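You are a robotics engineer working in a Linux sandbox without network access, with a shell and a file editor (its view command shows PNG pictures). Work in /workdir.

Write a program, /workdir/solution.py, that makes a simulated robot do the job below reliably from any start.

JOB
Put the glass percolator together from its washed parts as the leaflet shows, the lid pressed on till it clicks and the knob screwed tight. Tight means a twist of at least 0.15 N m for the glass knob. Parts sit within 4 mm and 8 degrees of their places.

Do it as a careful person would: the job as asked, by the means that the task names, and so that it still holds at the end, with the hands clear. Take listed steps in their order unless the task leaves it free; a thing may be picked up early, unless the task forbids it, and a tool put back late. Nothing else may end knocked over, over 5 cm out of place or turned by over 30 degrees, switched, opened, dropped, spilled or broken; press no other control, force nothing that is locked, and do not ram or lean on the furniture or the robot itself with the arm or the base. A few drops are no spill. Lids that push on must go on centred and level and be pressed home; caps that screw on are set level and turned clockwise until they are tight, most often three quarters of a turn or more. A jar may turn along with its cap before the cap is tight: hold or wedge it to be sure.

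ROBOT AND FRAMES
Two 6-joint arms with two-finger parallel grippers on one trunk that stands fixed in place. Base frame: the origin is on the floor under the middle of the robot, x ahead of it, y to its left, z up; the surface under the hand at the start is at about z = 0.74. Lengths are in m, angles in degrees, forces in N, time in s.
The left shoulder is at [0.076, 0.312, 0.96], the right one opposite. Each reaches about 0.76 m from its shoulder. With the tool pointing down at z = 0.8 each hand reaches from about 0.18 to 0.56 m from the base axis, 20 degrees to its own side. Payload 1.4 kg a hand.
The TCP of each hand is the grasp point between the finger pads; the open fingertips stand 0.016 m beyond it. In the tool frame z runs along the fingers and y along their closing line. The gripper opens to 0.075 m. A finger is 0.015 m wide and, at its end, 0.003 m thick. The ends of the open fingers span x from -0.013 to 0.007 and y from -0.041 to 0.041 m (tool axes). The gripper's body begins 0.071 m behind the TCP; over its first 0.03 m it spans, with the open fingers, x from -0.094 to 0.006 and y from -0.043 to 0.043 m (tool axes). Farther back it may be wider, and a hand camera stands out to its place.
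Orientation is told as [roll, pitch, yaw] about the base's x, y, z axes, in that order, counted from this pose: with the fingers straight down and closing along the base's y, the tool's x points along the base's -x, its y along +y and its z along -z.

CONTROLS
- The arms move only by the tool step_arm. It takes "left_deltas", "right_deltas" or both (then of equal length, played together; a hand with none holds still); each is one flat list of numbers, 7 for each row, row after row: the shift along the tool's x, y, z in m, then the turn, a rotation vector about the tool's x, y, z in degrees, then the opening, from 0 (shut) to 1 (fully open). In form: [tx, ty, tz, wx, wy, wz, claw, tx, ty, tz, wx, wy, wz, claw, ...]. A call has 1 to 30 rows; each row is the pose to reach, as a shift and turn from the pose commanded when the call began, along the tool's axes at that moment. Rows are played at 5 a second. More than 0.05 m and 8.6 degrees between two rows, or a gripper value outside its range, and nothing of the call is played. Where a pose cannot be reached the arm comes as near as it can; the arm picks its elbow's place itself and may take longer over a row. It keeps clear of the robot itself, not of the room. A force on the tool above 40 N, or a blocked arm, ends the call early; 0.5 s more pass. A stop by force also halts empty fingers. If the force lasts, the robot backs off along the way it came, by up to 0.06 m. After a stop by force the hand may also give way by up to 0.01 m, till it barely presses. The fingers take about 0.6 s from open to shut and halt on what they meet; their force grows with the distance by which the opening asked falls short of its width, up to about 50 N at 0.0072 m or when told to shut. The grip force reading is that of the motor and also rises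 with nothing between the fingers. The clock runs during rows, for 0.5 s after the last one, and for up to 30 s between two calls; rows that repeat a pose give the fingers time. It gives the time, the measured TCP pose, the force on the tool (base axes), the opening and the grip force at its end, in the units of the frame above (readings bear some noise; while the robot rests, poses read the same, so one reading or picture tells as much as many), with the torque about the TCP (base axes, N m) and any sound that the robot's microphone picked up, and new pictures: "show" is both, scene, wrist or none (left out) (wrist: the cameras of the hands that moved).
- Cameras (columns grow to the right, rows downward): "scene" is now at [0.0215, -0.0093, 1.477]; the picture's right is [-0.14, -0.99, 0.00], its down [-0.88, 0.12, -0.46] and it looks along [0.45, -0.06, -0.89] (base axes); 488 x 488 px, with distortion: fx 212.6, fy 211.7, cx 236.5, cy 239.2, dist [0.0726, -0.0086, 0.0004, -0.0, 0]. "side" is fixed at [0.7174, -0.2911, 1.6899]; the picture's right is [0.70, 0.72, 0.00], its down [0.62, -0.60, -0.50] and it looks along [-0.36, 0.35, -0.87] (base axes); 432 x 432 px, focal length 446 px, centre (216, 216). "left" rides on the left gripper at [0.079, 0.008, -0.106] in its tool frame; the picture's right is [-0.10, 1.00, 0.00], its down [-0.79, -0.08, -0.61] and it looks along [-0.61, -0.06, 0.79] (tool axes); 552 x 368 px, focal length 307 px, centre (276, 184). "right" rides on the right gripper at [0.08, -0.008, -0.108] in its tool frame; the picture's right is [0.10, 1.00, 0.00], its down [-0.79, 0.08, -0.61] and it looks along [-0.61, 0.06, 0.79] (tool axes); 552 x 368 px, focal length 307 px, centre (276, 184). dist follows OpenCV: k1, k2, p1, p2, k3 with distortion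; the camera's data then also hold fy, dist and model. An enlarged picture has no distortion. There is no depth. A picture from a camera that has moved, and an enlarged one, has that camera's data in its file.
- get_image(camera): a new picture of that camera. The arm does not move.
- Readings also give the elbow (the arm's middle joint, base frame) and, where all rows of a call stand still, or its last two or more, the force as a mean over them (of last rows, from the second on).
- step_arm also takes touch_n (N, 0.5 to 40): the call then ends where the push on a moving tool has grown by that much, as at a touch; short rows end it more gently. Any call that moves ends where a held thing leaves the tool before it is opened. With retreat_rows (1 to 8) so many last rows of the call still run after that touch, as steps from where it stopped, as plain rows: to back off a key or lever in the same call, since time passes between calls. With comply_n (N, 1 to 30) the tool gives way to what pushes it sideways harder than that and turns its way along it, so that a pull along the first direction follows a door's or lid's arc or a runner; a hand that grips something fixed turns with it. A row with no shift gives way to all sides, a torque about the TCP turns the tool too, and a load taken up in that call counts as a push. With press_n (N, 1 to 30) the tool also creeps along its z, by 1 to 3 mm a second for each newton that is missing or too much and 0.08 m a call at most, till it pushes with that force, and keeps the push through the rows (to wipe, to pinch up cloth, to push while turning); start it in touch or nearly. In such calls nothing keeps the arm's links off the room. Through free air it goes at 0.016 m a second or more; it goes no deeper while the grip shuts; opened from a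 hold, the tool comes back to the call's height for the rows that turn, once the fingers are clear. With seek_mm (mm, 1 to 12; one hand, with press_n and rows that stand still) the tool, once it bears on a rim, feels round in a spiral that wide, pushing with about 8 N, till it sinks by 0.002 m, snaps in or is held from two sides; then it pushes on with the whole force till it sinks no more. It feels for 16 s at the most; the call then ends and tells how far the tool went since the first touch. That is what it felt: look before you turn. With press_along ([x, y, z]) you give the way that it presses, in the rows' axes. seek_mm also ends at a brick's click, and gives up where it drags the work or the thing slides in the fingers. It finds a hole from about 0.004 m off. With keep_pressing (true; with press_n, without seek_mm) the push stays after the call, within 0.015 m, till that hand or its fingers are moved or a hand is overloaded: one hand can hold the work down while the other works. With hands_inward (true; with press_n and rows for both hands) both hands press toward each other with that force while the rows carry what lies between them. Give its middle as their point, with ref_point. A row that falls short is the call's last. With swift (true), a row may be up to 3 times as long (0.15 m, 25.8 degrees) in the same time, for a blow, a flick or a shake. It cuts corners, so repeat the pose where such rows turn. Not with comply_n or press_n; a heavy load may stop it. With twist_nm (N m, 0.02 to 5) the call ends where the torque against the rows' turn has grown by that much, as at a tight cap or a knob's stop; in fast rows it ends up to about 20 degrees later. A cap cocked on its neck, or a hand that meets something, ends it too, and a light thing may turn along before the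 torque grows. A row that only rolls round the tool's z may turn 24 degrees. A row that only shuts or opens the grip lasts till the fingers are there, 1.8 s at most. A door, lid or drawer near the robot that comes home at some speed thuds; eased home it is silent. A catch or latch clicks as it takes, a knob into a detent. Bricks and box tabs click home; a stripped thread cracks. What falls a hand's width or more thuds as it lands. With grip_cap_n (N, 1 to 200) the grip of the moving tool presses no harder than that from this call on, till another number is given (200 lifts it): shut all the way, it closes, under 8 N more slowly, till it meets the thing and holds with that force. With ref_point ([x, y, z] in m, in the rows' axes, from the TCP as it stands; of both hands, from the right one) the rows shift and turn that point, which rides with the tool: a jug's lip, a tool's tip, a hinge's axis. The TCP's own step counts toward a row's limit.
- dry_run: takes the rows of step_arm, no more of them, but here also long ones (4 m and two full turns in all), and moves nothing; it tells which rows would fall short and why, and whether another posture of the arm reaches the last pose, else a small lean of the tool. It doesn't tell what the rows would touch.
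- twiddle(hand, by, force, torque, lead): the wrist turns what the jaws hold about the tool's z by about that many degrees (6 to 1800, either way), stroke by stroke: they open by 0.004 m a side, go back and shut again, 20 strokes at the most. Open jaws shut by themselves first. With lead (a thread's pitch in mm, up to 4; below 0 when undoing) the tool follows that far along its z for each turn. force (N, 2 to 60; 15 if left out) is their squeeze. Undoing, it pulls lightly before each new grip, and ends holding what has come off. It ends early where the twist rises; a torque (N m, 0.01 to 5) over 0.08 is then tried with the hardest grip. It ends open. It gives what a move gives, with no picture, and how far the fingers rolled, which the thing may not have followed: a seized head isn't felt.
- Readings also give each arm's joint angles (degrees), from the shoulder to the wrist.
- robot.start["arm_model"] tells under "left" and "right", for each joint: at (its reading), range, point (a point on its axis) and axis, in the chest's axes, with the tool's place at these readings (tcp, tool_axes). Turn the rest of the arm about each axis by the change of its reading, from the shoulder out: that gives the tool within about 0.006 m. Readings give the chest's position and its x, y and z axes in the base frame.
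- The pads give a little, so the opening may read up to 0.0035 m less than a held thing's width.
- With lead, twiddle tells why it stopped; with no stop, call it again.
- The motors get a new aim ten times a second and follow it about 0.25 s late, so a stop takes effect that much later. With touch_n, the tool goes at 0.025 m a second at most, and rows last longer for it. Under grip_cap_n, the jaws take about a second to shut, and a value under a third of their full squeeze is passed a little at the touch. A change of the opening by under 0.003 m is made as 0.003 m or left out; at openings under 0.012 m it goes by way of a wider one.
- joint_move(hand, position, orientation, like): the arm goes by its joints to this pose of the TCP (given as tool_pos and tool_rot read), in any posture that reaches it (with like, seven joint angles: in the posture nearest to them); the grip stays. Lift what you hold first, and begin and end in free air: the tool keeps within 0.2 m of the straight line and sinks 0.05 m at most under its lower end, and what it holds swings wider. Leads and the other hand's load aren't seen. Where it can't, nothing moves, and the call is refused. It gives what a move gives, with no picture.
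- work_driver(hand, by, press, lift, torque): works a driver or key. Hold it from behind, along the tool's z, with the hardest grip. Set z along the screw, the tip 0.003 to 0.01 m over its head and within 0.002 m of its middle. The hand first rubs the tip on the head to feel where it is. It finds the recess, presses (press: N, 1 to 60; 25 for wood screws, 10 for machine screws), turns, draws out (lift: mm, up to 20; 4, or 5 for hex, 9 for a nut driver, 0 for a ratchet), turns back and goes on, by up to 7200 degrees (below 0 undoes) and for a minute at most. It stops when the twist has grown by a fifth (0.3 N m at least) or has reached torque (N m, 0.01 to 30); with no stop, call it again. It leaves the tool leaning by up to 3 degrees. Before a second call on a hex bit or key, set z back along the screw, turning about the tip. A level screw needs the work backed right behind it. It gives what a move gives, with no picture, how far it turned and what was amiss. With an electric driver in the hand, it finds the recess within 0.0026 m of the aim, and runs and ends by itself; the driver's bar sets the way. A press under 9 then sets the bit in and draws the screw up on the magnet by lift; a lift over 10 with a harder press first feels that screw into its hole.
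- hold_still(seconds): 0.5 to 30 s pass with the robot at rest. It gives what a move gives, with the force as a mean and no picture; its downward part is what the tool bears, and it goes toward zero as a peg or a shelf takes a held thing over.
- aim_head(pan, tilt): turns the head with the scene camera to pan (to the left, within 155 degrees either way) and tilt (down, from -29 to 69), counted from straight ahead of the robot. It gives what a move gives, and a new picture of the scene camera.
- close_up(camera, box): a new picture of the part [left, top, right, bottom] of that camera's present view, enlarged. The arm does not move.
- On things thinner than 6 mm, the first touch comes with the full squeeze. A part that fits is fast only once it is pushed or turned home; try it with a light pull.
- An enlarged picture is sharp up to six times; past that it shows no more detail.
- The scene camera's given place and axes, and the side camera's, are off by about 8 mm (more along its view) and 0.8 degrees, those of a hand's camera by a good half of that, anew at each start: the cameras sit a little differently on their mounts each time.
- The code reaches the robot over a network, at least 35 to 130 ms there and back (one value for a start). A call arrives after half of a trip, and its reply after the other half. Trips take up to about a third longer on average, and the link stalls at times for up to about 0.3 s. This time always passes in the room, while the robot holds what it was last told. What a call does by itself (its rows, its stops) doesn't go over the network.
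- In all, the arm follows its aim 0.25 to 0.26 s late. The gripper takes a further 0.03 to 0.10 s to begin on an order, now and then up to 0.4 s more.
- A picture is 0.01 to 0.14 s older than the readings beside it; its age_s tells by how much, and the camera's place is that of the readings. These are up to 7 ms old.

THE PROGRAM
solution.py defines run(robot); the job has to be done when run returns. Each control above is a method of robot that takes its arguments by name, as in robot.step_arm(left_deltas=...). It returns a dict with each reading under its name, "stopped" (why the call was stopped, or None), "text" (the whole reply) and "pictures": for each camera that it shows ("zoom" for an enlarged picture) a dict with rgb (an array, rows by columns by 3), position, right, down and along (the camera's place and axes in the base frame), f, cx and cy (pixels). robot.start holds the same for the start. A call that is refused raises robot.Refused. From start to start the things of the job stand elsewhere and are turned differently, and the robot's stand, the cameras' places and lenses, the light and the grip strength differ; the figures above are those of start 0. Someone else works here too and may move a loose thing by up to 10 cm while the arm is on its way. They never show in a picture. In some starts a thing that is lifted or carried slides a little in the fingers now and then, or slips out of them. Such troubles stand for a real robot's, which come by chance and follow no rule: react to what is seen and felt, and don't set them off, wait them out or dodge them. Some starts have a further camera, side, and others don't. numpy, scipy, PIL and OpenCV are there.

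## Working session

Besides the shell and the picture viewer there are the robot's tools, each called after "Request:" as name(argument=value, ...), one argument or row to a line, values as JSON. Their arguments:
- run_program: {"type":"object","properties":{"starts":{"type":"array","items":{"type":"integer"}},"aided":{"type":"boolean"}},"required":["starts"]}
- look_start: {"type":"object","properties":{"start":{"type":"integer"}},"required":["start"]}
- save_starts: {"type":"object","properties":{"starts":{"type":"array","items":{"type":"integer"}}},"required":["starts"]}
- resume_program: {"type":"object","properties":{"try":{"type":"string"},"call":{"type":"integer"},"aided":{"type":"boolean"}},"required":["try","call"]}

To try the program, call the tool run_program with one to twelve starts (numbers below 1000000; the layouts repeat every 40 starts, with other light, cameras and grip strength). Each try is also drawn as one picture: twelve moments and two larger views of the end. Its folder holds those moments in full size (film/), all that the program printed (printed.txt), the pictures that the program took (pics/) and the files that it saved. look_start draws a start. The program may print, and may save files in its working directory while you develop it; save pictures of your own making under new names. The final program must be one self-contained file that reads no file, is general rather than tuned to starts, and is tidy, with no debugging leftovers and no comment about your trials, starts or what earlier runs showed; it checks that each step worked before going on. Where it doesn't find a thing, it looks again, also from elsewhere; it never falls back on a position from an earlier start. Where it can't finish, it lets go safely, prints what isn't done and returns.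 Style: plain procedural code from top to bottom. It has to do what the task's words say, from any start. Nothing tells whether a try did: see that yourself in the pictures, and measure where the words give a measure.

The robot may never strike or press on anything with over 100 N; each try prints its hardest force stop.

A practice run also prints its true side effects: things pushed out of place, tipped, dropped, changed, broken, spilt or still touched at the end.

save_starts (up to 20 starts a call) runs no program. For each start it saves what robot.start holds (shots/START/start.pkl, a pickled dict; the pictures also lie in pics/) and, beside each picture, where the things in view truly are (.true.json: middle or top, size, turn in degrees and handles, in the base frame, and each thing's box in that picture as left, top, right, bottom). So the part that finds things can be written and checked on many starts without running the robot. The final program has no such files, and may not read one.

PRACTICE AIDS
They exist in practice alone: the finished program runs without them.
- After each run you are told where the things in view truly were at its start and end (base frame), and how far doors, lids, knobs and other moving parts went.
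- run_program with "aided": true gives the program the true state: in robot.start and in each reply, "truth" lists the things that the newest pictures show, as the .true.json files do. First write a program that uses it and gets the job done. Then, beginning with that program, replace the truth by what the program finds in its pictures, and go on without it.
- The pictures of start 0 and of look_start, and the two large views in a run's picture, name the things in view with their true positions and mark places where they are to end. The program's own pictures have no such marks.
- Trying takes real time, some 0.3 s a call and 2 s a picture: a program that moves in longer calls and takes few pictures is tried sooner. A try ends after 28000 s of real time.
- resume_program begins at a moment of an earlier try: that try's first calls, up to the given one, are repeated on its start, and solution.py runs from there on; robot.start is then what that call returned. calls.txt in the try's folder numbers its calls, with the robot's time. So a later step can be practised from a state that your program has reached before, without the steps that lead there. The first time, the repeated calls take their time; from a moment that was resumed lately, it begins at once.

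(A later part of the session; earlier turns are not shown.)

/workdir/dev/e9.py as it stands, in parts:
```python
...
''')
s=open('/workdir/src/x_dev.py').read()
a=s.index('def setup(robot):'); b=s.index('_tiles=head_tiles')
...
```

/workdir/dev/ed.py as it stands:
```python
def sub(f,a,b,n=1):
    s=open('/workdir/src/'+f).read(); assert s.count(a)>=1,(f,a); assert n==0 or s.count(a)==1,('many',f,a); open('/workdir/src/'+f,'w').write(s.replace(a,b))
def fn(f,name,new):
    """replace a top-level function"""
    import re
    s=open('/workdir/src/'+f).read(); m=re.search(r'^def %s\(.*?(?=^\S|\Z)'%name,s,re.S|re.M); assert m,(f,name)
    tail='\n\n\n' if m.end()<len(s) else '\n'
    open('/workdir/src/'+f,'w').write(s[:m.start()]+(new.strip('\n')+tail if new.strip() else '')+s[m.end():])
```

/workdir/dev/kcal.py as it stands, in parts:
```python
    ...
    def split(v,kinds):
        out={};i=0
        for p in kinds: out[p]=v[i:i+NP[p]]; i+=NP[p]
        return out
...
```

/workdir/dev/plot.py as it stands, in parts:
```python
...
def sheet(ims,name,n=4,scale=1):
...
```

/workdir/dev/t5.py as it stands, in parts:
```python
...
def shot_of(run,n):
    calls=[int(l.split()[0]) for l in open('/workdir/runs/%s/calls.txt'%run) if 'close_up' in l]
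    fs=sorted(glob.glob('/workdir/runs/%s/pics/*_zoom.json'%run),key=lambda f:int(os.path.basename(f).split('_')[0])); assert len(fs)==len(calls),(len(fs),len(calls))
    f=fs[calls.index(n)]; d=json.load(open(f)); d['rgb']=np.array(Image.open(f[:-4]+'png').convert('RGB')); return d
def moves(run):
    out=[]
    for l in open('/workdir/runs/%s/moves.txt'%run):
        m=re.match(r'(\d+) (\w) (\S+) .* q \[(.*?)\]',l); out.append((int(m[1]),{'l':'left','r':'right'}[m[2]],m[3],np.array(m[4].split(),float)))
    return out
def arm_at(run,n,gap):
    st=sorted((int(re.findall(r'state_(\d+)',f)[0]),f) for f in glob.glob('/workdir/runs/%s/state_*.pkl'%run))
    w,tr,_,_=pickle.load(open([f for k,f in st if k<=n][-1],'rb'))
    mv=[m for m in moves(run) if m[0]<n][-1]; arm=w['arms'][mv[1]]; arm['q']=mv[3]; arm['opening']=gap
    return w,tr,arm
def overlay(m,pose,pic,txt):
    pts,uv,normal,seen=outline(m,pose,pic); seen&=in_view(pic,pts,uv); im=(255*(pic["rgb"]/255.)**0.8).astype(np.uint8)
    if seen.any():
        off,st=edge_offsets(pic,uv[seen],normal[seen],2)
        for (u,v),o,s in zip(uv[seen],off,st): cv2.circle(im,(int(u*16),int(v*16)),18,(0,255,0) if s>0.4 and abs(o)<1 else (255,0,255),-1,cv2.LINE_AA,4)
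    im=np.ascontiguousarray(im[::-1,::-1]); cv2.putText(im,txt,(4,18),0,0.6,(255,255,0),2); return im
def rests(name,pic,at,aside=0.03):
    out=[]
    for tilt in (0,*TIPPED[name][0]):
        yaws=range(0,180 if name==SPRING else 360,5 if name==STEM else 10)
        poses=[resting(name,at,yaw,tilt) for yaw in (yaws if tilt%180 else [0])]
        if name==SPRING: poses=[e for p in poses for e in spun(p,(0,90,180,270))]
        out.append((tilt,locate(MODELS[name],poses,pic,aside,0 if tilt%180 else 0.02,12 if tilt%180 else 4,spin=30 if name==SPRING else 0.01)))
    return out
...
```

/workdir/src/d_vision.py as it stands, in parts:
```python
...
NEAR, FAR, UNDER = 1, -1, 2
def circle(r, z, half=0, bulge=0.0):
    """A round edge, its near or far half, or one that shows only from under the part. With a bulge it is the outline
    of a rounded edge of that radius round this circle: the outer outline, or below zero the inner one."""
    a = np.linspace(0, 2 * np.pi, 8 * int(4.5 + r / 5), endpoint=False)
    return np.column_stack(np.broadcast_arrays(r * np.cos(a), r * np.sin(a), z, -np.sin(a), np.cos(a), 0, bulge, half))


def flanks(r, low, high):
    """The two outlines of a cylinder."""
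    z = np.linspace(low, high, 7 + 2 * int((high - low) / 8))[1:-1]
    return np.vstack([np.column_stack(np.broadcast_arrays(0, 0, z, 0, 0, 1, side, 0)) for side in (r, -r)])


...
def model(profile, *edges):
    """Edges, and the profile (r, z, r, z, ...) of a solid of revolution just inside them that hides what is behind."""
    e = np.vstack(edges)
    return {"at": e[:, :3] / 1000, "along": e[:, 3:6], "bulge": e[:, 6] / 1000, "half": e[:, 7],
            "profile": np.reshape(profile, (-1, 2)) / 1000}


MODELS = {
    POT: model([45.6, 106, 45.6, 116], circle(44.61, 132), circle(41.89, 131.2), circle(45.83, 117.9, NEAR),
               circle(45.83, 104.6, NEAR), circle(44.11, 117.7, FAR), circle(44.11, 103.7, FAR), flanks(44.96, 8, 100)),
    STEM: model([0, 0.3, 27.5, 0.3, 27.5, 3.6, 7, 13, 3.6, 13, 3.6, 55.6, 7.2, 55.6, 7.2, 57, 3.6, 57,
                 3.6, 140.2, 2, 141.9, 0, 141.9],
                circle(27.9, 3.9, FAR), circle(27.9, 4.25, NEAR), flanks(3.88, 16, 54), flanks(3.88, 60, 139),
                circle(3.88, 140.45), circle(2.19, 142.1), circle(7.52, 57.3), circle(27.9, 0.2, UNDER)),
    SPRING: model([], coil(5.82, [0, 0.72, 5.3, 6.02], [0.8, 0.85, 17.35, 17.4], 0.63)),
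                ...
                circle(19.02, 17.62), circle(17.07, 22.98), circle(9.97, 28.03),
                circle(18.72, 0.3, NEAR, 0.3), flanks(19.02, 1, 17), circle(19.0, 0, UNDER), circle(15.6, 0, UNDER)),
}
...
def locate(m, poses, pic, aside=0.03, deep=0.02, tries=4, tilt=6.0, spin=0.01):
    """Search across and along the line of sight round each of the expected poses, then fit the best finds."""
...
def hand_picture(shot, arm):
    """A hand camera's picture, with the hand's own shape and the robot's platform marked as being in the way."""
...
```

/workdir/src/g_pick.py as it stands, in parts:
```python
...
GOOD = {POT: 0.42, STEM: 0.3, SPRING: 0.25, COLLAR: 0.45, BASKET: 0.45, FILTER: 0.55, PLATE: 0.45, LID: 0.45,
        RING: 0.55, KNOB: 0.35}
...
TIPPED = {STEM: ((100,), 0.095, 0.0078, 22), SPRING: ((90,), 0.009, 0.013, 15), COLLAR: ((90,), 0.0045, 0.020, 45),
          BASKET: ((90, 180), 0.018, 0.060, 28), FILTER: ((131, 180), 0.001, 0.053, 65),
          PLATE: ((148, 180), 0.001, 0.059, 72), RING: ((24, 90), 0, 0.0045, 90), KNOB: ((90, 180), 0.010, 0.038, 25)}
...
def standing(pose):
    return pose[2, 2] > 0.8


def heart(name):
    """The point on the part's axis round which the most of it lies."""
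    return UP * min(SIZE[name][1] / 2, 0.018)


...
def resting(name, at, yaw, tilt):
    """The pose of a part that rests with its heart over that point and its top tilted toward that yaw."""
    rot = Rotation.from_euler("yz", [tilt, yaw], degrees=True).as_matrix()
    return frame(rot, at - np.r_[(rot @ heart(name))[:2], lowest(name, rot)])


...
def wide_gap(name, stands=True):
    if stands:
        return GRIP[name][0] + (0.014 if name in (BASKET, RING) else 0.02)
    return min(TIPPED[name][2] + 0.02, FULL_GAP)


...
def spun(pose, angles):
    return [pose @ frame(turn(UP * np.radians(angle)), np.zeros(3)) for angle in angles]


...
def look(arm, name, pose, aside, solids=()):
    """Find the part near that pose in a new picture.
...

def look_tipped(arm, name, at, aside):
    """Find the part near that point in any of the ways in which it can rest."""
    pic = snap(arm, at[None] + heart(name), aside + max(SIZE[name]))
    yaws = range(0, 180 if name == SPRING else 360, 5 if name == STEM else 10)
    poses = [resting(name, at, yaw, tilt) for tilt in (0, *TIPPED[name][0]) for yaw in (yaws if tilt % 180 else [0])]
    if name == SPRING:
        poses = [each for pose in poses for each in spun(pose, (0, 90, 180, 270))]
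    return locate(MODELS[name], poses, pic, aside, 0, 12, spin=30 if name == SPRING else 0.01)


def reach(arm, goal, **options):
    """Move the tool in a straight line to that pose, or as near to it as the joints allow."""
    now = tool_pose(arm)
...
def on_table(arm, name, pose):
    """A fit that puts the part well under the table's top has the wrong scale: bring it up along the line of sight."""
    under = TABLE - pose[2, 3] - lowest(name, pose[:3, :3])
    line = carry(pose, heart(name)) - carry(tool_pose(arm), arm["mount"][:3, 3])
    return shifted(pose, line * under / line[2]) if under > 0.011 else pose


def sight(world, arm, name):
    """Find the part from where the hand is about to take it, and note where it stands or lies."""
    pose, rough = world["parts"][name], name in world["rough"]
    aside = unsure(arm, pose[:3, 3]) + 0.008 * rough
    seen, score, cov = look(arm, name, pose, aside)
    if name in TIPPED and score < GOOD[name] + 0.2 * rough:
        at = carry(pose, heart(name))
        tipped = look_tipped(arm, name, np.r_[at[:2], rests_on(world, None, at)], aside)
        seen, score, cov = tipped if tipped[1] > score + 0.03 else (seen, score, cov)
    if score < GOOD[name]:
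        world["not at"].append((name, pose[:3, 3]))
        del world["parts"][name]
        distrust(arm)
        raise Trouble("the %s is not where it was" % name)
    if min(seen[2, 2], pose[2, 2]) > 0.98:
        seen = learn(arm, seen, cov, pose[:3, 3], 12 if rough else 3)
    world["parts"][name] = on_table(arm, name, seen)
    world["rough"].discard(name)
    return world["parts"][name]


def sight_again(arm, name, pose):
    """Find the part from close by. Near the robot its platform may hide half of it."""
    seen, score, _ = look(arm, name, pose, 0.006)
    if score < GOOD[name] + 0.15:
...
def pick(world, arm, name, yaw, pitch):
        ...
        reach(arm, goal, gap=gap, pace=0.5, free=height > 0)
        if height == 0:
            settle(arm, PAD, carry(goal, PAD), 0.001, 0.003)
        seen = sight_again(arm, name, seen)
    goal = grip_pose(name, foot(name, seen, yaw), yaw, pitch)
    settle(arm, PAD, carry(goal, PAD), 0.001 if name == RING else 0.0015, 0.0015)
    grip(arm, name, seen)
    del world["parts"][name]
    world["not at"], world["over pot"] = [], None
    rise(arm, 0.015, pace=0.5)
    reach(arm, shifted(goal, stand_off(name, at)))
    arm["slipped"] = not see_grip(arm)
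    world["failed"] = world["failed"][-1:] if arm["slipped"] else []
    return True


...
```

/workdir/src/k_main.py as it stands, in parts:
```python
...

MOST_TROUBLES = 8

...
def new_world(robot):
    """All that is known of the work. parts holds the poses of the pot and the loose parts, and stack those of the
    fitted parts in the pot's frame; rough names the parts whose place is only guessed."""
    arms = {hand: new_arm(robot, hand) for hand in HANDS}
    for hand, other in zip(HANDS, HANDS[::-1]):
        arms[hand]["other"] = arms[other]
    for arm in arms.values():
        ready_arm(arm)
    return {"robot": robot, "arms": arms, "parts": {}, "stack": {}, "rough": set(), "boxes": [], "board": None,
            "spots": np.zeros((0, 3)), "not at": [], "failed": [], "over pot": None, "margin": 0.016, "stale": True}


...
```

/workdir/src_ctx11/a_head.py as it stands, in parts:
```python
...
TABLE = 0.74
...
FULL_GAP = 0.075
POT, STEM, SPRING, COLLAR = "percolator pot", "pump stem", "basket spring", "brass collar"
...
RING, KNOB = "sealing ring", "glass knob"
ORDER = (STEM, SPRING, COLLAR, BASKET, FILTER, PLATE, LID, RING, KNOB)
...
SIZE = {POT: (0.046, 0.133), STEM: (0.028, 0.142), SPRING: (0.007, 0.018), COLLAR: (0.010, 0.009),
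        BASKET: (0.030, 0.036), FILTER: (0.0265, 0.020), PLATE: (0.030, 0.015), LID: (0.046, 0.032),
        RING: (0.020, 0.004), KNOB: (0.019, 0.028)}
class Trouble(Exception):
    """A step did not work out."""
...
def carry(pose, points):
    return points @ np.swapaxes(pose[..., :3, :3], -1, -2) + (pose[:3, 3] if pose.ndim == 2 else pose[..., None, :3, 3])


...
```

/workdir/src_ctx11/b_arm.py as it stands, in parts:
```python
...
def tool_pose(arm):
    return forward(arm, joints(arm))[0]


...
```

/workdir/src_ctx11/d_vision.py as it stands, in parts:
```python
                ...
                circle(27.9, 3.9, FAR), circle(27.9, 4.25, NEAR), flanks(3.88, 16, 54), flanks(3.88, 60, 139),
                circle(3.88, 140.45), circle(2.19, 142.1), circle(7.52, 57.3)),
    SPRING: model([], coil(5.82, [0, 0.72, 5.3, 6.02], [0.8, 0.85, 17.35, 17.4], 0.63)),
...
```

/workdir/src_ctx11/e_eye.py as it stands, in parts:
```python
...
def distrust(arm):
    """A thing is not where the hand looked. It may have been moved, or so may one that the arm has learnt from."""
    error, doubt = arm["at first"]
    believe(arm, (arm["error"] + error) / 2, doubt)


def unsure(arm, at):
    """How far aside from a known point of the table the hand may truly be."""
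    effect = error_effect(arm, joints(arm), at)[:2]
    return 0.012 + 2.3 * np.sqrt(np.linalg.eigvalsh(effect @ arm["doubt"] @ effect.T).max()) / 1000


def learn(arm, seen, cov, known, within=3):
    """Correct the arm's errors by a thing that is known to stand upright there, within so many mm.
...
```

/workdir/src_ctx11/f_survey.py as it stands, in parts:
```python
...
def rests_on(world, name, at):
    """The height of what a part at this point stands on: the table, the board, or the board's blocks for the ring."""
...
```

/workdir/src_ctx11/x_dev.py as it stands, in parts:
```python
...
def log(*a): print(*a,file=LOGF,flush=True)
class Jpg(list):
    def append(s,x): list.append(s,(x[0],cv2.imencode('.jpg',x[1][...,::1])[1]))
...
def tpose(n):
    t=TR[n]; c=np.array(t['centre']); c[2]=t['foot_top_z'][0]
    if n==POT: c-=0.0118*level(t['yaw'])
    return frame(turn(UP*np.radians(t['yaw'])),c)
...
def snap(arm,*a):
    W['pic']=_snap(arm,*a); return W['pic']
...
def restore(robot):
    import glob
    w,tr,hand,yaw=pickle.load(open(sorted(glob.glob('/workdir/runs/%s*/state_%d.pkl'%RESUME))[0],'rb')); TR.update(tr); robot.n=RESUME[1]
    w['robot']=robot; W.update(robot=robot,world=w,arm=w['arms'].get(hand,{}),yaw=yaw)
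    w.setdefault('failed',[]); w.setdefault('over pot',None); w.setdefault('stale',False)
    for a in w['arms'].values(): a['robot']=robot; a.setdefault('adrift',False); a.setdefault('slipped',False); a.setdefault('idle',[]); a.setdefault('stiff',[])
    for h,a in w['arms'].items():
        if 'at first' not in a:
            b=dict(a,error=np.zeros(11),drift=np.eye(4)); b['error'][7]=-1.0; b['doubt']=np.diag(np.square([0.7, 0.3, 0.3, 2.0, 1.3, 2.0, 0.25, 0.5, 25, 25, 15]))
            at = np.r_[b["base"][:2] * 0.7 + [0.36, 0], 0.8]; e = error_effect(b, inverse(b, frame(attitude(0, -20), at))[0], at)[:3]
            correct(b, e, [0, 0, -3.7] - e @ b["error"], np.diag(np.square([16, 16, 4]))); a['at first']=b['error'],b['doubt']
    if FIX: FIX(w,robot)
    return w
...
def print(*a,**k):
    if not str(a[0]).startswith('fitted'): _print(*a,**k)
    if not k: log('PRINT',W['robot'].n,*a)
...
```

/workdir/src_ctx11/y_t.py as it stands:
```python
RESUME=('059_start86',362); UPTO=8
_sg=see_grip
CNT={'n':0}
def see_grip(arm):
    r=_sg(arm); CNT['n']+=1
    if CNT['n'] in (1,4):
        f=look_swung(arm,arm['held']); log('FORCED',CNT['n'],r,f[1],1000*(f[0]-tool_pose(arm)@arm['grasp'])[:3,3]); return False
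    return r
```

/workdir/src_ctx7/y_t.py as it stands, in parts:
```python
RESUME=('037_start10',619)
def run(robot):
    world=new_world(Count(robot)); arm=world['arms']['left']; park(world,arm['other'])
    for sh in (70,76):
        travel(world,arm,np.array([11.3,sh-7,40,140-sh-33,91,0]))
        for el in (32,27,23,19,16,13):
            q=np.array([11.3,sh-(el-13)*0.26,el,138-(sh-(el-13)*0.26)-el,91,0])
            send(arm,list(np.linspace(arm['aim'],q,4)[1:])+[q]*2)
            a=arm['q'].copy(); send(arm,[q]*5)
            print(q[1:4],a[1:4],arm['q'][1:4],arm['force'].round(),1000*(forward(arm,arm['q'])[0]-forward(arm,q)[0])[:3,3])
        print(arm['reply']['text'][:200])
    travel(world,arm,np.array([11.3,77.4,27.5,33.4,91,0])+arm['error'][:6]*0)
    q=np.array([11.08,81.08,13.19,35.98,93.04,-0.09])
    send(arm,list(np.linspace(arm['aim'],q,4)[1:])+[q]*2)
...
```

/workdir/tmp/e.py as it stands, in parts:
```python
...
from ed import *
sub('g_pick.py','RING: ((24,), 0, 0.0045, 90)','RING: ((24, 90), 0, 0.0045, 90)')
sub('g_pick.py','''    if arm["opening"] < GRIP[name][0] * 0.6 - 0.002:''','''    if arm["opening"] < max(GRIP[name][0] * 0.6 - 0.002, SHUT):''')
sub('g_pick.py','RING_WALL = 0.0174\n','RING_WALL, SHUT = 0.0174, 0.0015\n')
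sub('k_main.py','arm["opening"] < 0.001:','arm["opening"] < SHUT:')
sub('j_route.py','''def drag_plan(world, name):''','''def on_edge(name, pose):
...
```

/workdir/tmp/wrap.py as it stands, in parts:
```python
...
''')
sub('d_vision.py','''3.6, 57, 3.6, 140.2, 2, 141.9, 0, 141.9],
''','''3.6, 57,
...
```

View /workdir/tmp/a.png

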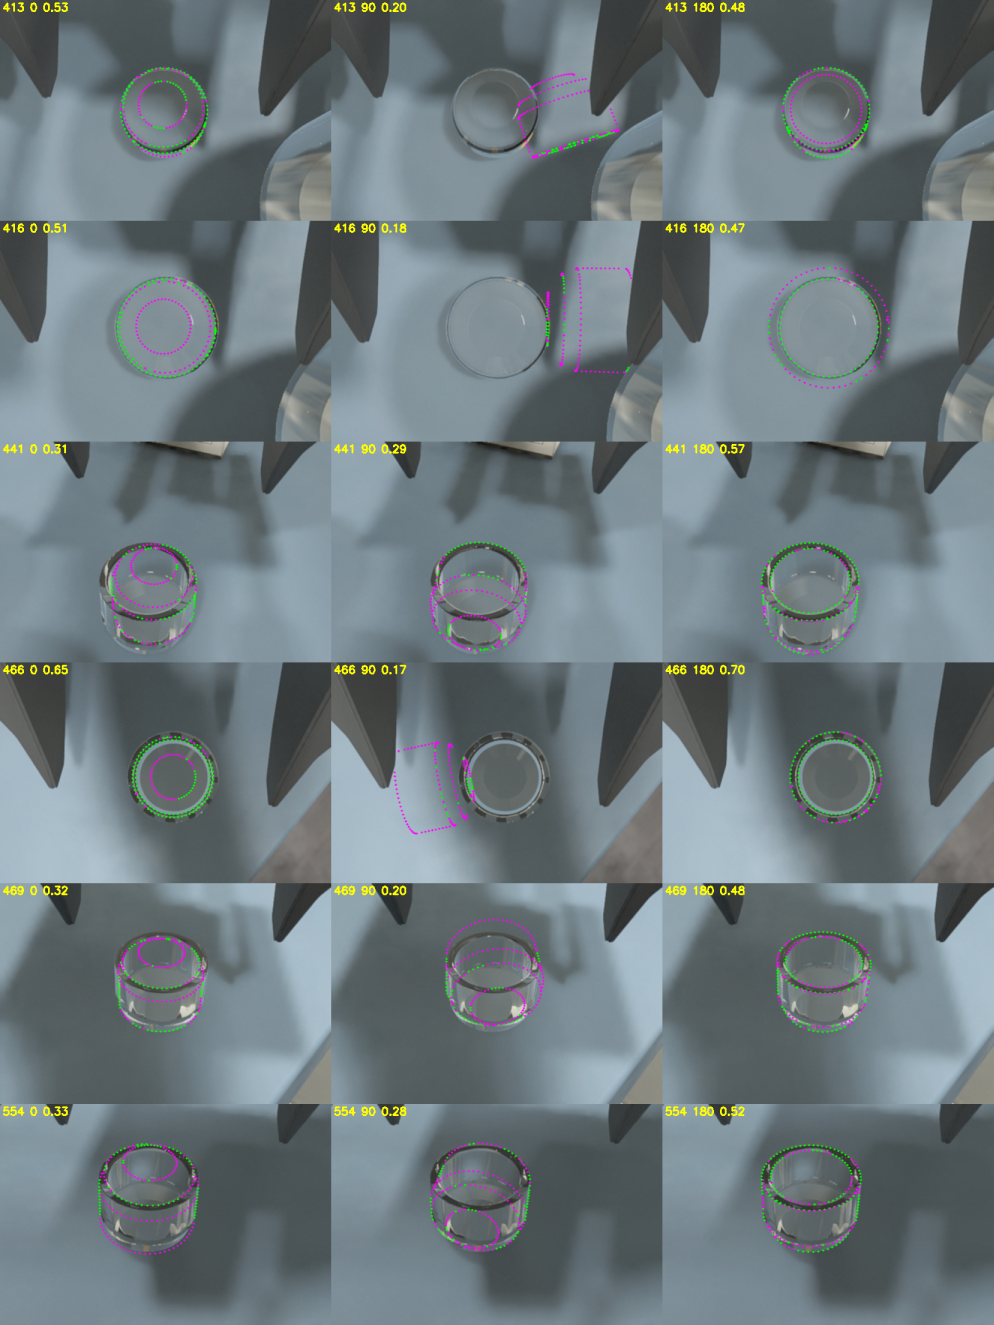

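```bash
cd /workdir/dev; cat > t6.py <<'EOF'
from t5 import *
runs=sorted(os.path.basename(r) for p in sys.argv[1:] for r in glob.glob('/workdir/runs/%s'%p))
for run in runs:
    mv=moves(run); o=run
    for l in open('/workdir/runs/%s/log.txt'%run):
        m=re.match(r'STATE (\d+) (.*)',l)
        if not m or m[2] not in TIPPED: continue
        name=m[2]; n=[x[0] for x in mv if x[0]>int(m[1]) and x[2].startswith('pick>travel')]
        if not n: continue
        n=n[0]+1
        try: shot=shot_of(run,n)
        except ValueError: continue
        w,tr,arm=arm_at(run,n,min(wide_gap(name)+0.015,FULL_GAP)); pic=hand_picture(shot,arm)
        at=w['parts'][name][:3,3] if name in w['parts'] else tpose(tr,name)[:3,3]
        r=rests(name,pic,at,0.03)
        print(run,n,name.split()[1],' '.join('%d:%.2f'%(t,x[1]) for t,x in r),'diff %.2f'%(max(x[1] for t,x in r[1:])-r[0][1][1]),flush=True)
EOF
(python3 t6.py '058*' '059_start5*' '059_start61' > ../tmp/t6a.txt 2>&1 &  python3 t6.py '064*' '059_start6[47]' '059_start8*' > ../tmp/t6b.txt 2>&1; wait); cat ../tmp/t6a.txt ../tmp/t6b.txt | awk '{print $3, $4, $NF, $1}' | sort -k1,1 -k3,3nr | awk '{a[$1]=a[$1] " " substr($2,3) "/" $3} END{for(k in a) print k, a[k]}'
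```

```text
basket  0.11/0.36 0.08/0.10 0.81/-0.03 0.80/-0.05 0.65/-0.06 0.69/-0.06 0.77/-0.06 0.83/-0.07 0.76/-0.08 0.79/-0.08 0.81/-0.08 0.81/-0.08 0.78/-0.09 0.79/-0.09 0.79/-0.09 0.80/-0.09 0.81/-0.09 0.80/-0.10 0.80/-0.10 0.79/-0.11 0.75/-0.12 0.77/-0.12 0.80/-0.14 0.80/-0.16
plate  0.10/0.04 0.67/-0.11 0.71/-0.11 0.70/-0.13 0.71/-0.14 0.72/-0.14 0.70/-0.15 0.70/-0.16 0.70/-0.16 0.73/-0.16 0.74/-0.16 0.75/-0.17 0.69/-0.18 0.70/-0.18 0.72/-0.18 0.73/-0.18 0.78/-0.18 0.78/-0.18 0.77/-0.19 0.74/-0.20 0.74/-0.20 0.74/-0.23 0.73/-0.29 0.80/-0.39
ring  0.93/-0.03 0.94/-0.22 0.94/-0.24 0.90/-0.26 0.94/-0.28 0.91/-0.29 0.90/-0.30 0.93/-0.30 0.90/-0.31 0.94/-0.31 0.95/-0.31 0.96/-0.31 0.94/-0.32 0.87/-0.33 0.96/-0.33 0.92/-0.34 0.95/-0.34 0.96/-0.34 0.94/-0.44 0.95/-0.46 0.86/-0.47 0.95/-0.48 0.86/-0.59 0.93/-0.59
knob  0.10/0.03 0.53/-0.05 0.61/-0.07 0.55/-0.23 0.53/-0.25 0.54/-0.25 0.58/-0.26 0.54/-0.27 0.58/-0.27 0.59/-0.27 0.62/-0.27 0.59/-0.28 0.58/-0.29 0.59/-0.29 0.61/-0.30 0.57/-0.31 0.67/-0.31 0.60/-0.32 0.68/-0.32 0.64/-0.34 0.67/-0.38 0.70/-0.38 0.69/-0.39
spring  0.31/0.15 0.24/0.08 0.47/-0.05 0.39/-0.07 0.50/-0.07 0.47/-0.09 0.47/-0.11 0.49/-0.11 0.50/-0.12 0.52/-0.13 0.43/-0.14 0.50/-0.14 0.50/-0.14 0.46/-0.15 0.52/-0.15 0.53/-0.15 0.55/-0.15 0.51/-0.16 0.51/-0.16 0.56/-0.16 0.49/-0.17 0.56/-0.19 0.52/-0.21 0.57/-0.22
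filter  0.06/0.14 0.08/0.02 0.09/-0.00 0.86/-0.35 0.95/-0.35 0.87/-0.37 0.90/-0.37 0.89/-0.39 0.94/-0.39 0.95/-0.39 0.93/-0.40 0.93/-0.40 0.94/-0.40 0.93/-0.41 0.96/-0.41 0.94/-0.42 0.95/-0.42 0.96/-0.42 0.96/-0.43 0.96/-0.45 0.91/-0.46 0.94/-0.46 0.96/-0.47 0.95/-0.53
stem  0.37/0.12 0.60/-0.11 0.59/-0.15 0.60/-0.15 0.64/-0.15 0.67/-0.15 0.67/-0.15 0.50/-0.17 0.60/-0.17 0.62/-0.18 0.64/-0.18 0.65/-0.18 0.69/-0.18 0.72/-0.18 0.66/-0.21 0.70/-0.21 0.65/-0.22 0.68/-0.25 0.71/-0.27 0.72/-0.27 0.66/-0.28 0.56/-0.29 0.71/-0.33 0.58/-0.35
collar  0.33/-0.05 0.69/-0.25 0.74/-0.27 0.72/-0.28 0.76/-0.28 0.73/-0.30 0.75/-0.31 0.78/-0.31 0.78/-0.32 0.76/-0.33 0.80/-0.33 0.76/-0.34 0.75/-0.35 0.77/-0.35 0.79/-0.35 0.83/-0.37 0.82/-0.39 0.73/-0.51 0.75/-0.51 0.77/-0.51 0.81/-0.53 0.79/-0.55 0.79/-0.56 0.88/-0.61
```

```bash
cd /workdir/dev; cat ../tmp/t6a.txt ../tmp/t6b.txt | awk '$NF>-0.06'; cat > t7.py <<'EOF'
from t5 import *
ims=[]
for a in sys.argv[1:]:
    run,n,short=a.split(':'); n=int(n); name=[x for x in ORDER if x.split()[1]==short][0]
    w,tr,arm=arm_at(run,n,min(wide_gap(name)+0.015,FULL_GAP)); pic=hand_picture(shot_of(run,n),arm)
    at=w['parts'][name][:3,3] if name in w['parts'] else tpose(tr,name)[:3,3]
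    r=rests(name,pic,at,0.03); best=max(r[1:],key=lambda x:x[1][1])
    for t,x in (r[0],best): ims.append(overlay(MODELS[name],x[0],pic,'%s %d %.2f'%(a,t,x[1]))); print(a,t,x[1],1000*(x[0][:3,3]-at),x[0][:3,2])
sheet(ims,'/workdir/tmp/a.png',2,1)
EOF
python3 t7.py $(cat ../tmp/t6a.txt ../tmp/t6b.txt | awk '$NF>0.07 && $3!="filter" {print $1":"$2":"$3}')
```

```text
058_start40 22 stem 0:0.37 100:0.48 diff 0.12
058_start40 111 collar 0:0.33 90:0.28 diff -0.05
058_start47 152 basket 0:0.08 90:0.18 180:0.08 diff 0.10
058_start53 290 plate 0:0.10 148:0.14 180:0.07 diff 0.04
058_start54 478 knob 0:0.10 90:0.12 180:0.07 diff 0.03
059_start56 189 basket 0:0.80 90:0.33 180:0.75 diff -0.05
059_start61 197 filter 0:0.06 131:0.20 180:0.08 diff 0.14
064_start100 67 spring 0:0.47 90:0.42 diff -0.05
064_start102 63 spring 0:0.31 90:0.45 diff 0.15
064_start102 284 filter 0:0.09 131:0.08 180:0.06 diff -0.00
064_start103 177 basket 0:0.81 90:0.43 180:0.78 diff -0.03
064_start103 241 filter 0:0.08 131:0.10 180:0.08 diff 0.02
064_start106 102 spring 0:0.24 90:0.32 diff 0.08
064_start126 413 knob 0:0.53 90:0.21 180:0.48 diff -0.05
064_start90 136 basket 0:0.11 90:0.47 180:0.15 diff 0.36
064_start90 353 ring 0:0.93 24:0.90 90:0.54 diff -0.03
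058_start40:22:stem 0 0.36511067964386335 [ 8.78 -2.59 -4.28] [-0.05 -0.01  1.  ]
058_start40:22:stem 100 0.48142987456743797 [ 5.32 -0.64  0.62] [ 0.86 -0.47 -0.21]
058_start47:152:basket 0 0.07674443007888103 [ -2.84 -11.26  17.46] [-0.01 -0.01  1.  ]
058_start47:152:basket 90 0.17553076660662176 [17.56 11.76 40.46] [-0.66 -0.75  0.  ]
064_start102:63:spring 0 0.3051330914070486 [-14.95  -8.61  16.12] [-0.02  0.01  1.  ]
064_start102:63:spring 90 0.4536225415352558 [-7.16 -3.1   6.33] [0.8 0.6 0. ]
064_start106:102:spring 0 0.24332834693320676 [-22.84 -11.41 -11.06] [0.07 0.   1.  ]
064_start106:102:spring 90 0.3213354664235108 [-14.97 -17.     2.73] [-0.7   0.71 -0.  ]
064_start90:136:basket 0 0.11289875055151004 [  2.27 -29.99  -4.18] [-0.04 -0.04  1.  ]
064_start90:136:basket 90 0.472270331377293 [27.97 20.58 50.68] [-0.4  -0.92 -0.01]
```

View /workdir/tmp/a.png

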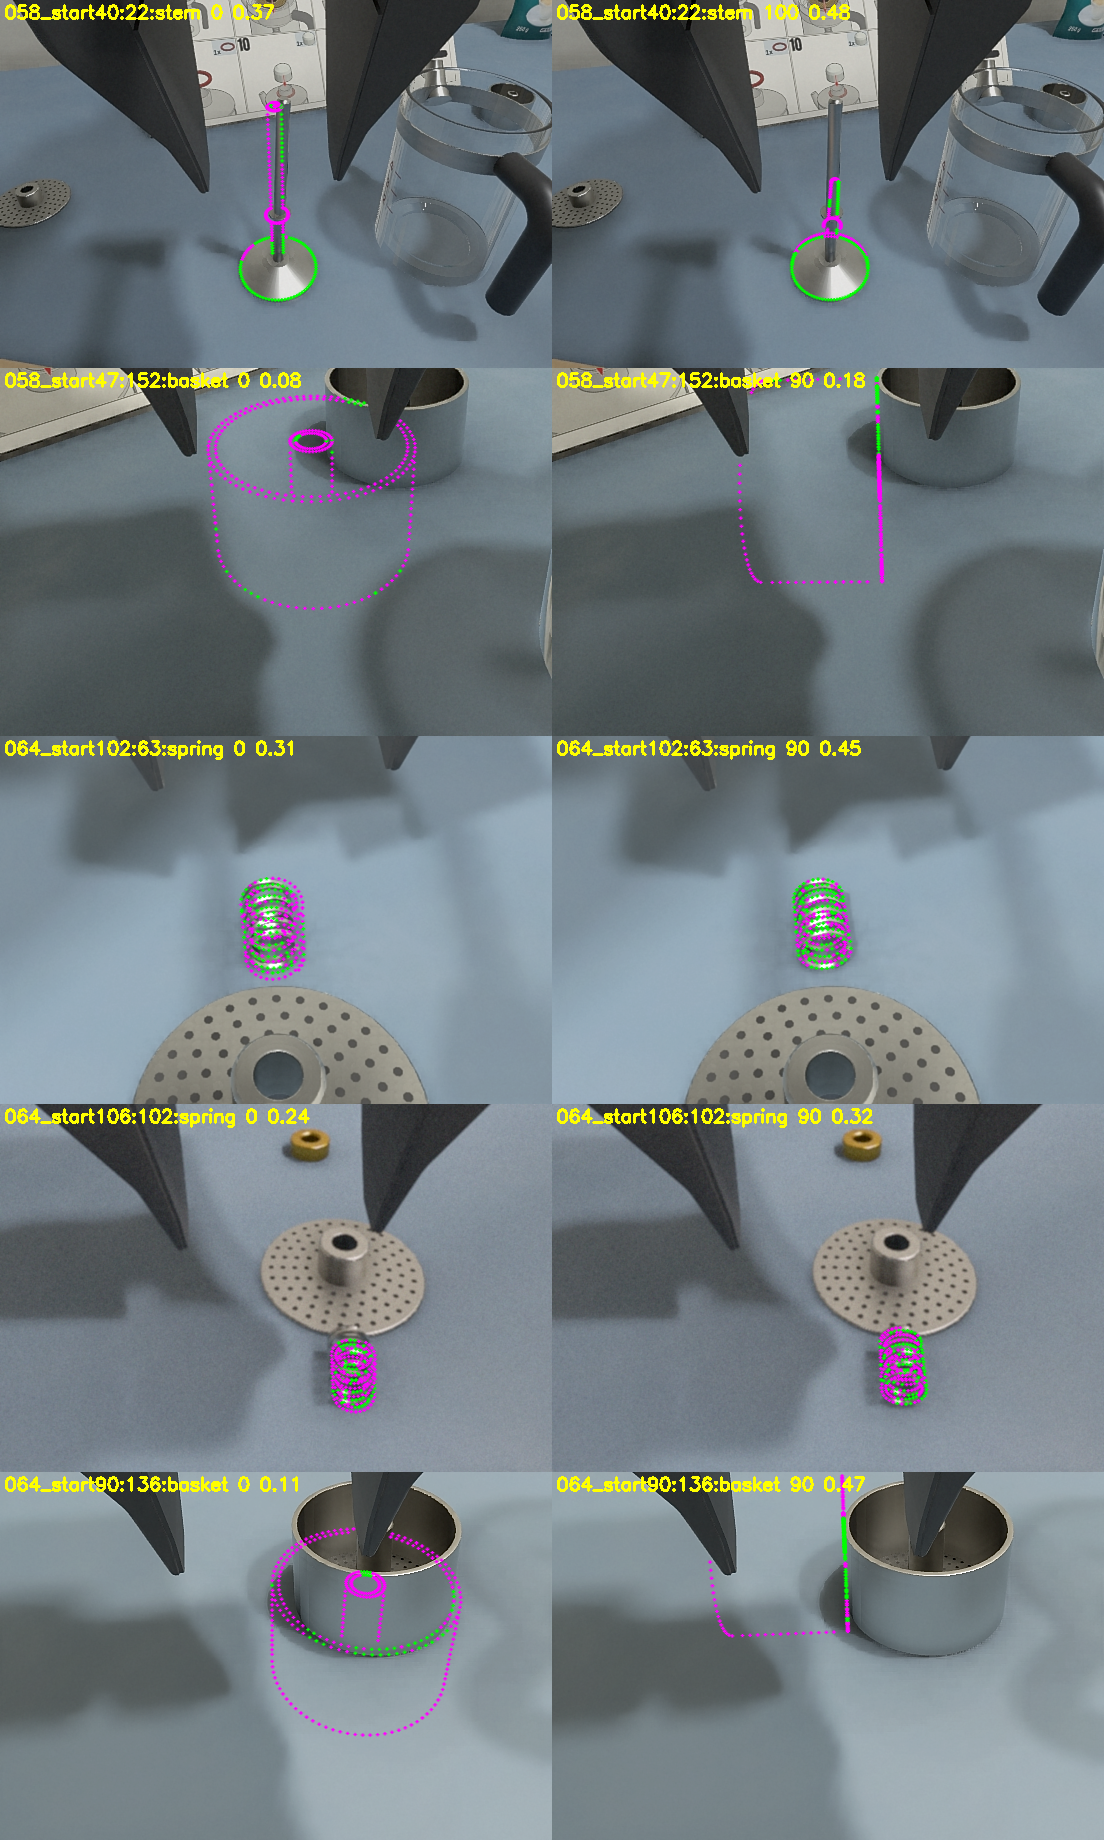

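```bash
cd /workdir; python3 - <<'EOF'
import sys; sys.path.insert(0,'dev')
from ed import *
sub('d_vision.py',', circle(7.52, 57.3), circle(27.9, 0.2, UNDER)),',', circle(7.52, 57.3)),')
fn('g_pick.py','look_tipped','''def look_tipped(arm, name, at, aside):
    """Find the part near that point in any of the ways in which it can rest. Upright is the likeliest."""
    pic, finds = snap(arm, at[None] + heart(name), aside + max(SIZE[name])), []
    yaws = range(0, 180 if name == SPRING else 360, 5 if name == STEM else 10)
    for tilt in (0, *TIPPED[name][0]):
        poses = [resting(name, at, yaw, tilt) for yaw in (yaws if tilt % 180 else [0])]
        if name == SPRING:
            poses = [each for pose in poses for each in spun(pose, (0, 90, 180, 270))]
        deep = 0 if tilt % 180 else 0.02
        finds.append(locate(MODELS[name], poses, pic, aside, deep, 12, spin=30 if name == SPRING else 0.01))
    return max(finds, key=lambda x: x[1] + 0.03 * standing(x[0]))
''')
fn('g_pick.py','sight','''def sight(world, arm, name):
    """Find the part from where the hand is about to take it, and note where it stands or lies."""
    pose, rough = world["parts"][name], name in world["rough"]
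    aside = unsure(arm, pose[:3, 3]) + 0.008 * rough
    seen, score, cov = look(arm, name, pose, aside)
    enough = GOOD[name] + 0.22 * (rough or name == world["handled"])
    at, eye = carry(pose, heart(name)), carry(tool_pose(arm), arm["mount"][:3, 3])
    for window in (aside, 0.006) if name in TIPPED and score < enough else ():
        # First a wide look, then a close one at the best find.
        tipped = look_tipped(arm, name, np.r_[at[:2], rests_on(world, None, at)], window)
        seen, score, cov = tipped if tipped[1] > score + 0.03 else (seen, score, cov)
        line = carry(seen, heart(name)) - eye
        at = eye + line * (at[2] - eye[2]) / line[2]
    if score < GOOD[name]:
        world["not at"].append((name, pose[:3, 3]))
        del world["parts"][name]
        distrust(arm)
        raise Trouble("the %s is not where it was" % name)
    if min(seen[2, 2], pose[2, 2]) > 0.98:
        seen = learn(arm, seen, cov, pose[:3, 3], 12 if rough else 3)
    world["parts"][name] = on_table(arm, name, seen)
    world["rough"].discard(name)
    return world["parts"][name]
''')
sub('g_pick.py','''    world["not at"], world["over pot"] = [], None
''','''    world["not at"], world["over pot"], world["handled"] = [], None, name
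''')
sub('k_main.py','''"spots": np.zeros((0, 3)), "not at": [], "failed": [], "over pot": None, "margin": 0.016, "stale": True}''','''"spots": np.zeros((0, 3)), "not at": [], "failed": [], "handled": None, "over pot": None,
            "margin": 0.016, "stale": True}''')
sub('k_main.py','MOST_TROUBLES = 8','MOST_TROUBLES = 12')
sub('x_dev.py',"w.setdefault('failed',[]);","w.setdefault('failed',[]); w.setdefault('handled',None);")
EOF
cd dev; cat > t8.py <<'EOF'
from t5 import *
import itertools
run='064_start126'; data=[]
for n,rel in ((441,(95.8,-107.8)),(466,(-154.2,-406.8)),(469,(-154.2,-406.8)),(554,(-119.2,16.2))):
    w,tr,arm=arm_at(run,n,0.073); pic=hand_picture(shot_of(run,n),arm); at=np.r_[tpose(tr,POT)[:2,3]+np.array(rel)/1000,TABLE]
    data.append((pic,rests(KNOB,pic,at)[2][1][0]))
for ro,ri in itertools.product((18.6,19.0,19.3),(15.0,15.3,15.6,15.9,16.2)):
    m=model([0, 0.3, 18.6, 0.3, 18.6, 17.4, 16.8, 22.7, 10, 27.6, 0, 27.6],circle(19.02, 17.62), circle(17.07, 22.98), circle(9.97, 28.03),
                circle(18.72, 0.3, NEAR, 0.3), flanks(19.02, 1, 17), circle(ro, 0, UNDER), circle(ri, 0, UNDER))
    s=[locate(m,[p],pic,0.003,0.004)[1] for pic,p in data]; print(ro,ri,np.array(s),np.mean(s).round(3))
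EOF
python3 t8.py
```

```text
18.6 15.0 [0.57 0.63 0.51 0.51] 0.554
18.6 15.3 [0.58 0.64 0.54 0.54] 0.575
18.6 15.6 [0.51 0.71 0.51 0.51] 0.561
18.6 15.9 [0.53 0.61 0.53 0.49] 0.542
18.6 16.2 [0.57 0.6  0.55 0.57] 0.573
19.0 15.0 [0.49 0.52 0.46 0.47] 0.488
19.0 15.3 [0.6  0.61 0.5  0.53] 0.562
19.0 15.6 [0.57 0.69 0.48 0.52] 0.564
19.0 15.9 [0.48 0.68 0.48 0.48] 0.529
19.0 16.2 [0.54 0.59 0.51 0.5 ] 0.535
19.3 15.0 [0.43 0.49 0.43 0.46] 0.452
19.3 15.3 [0.52 0.52 0.43 0.47] 0.486
19.3 15.6 [0.56 0.67 0.45 0.5 ] 0.545
19.3 15.9 [0.49 0.63 0.48 0.48] 0.519
19.3 16.2 [0.46 0.55 0.47 0.44] 0.48
```

```bash
cd /workdir; sed -i 's/circle(19.0, 0, UNDER), circle(15.6, 0, UNDER)/circle(18.8, 0, UNDER), circle(15.4, 0, UNDER)/' src/d_vision.py; grep STATE runs/064_start106/log.txt | head -3; echo "RESUME=('064_start106',97); UPTO=2" > src/y_t.py; dev/b.sh x_dev.py y_t.py; python3 -c "import ast;ast.parse(open('solution.py').read())"
```

```text
STATE 8 pump stem
STATE 98 basket spring
STATE 365 brass collar
```

```bash
cd /workdir; cat src/y_t.py; cat dev/b.sh; wc -l src/*.py; ls runs | tail -20
```

```text
RESUME=('064_start106',97); UPTO=2
#!/bin/bash
cd /workdir; dev/build.sh $(cd src; ls [a-w]_*.py) "$@"
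    88 src/a_head.py
   209 src/b_arm.py
   154 src/c_plan.py
   321 src/d_vision.py
   100 src/e_eye.py
   302 src/f_survey.py
   353 src/g_pick.py
   361 src/h_place.py
   105 src/i_knob.py
   230 src/j_route.py
   203 src/k_main.py
    62 src/x_collect.py
   146 src/x_dev.py
    62 src/x_survey.py
    15 src/x_t.py
     1 src/y_t.py
  2712 total
059_start56
059_start57
059_start58
059_start61
059_start64
059_start67
059_start82
059_start86
060_start86
061_start86
062_start86
063_start86
064_start100
064_start102
064_start103
064_start105
064_start106
064_start126
064_start88
064_start90
```

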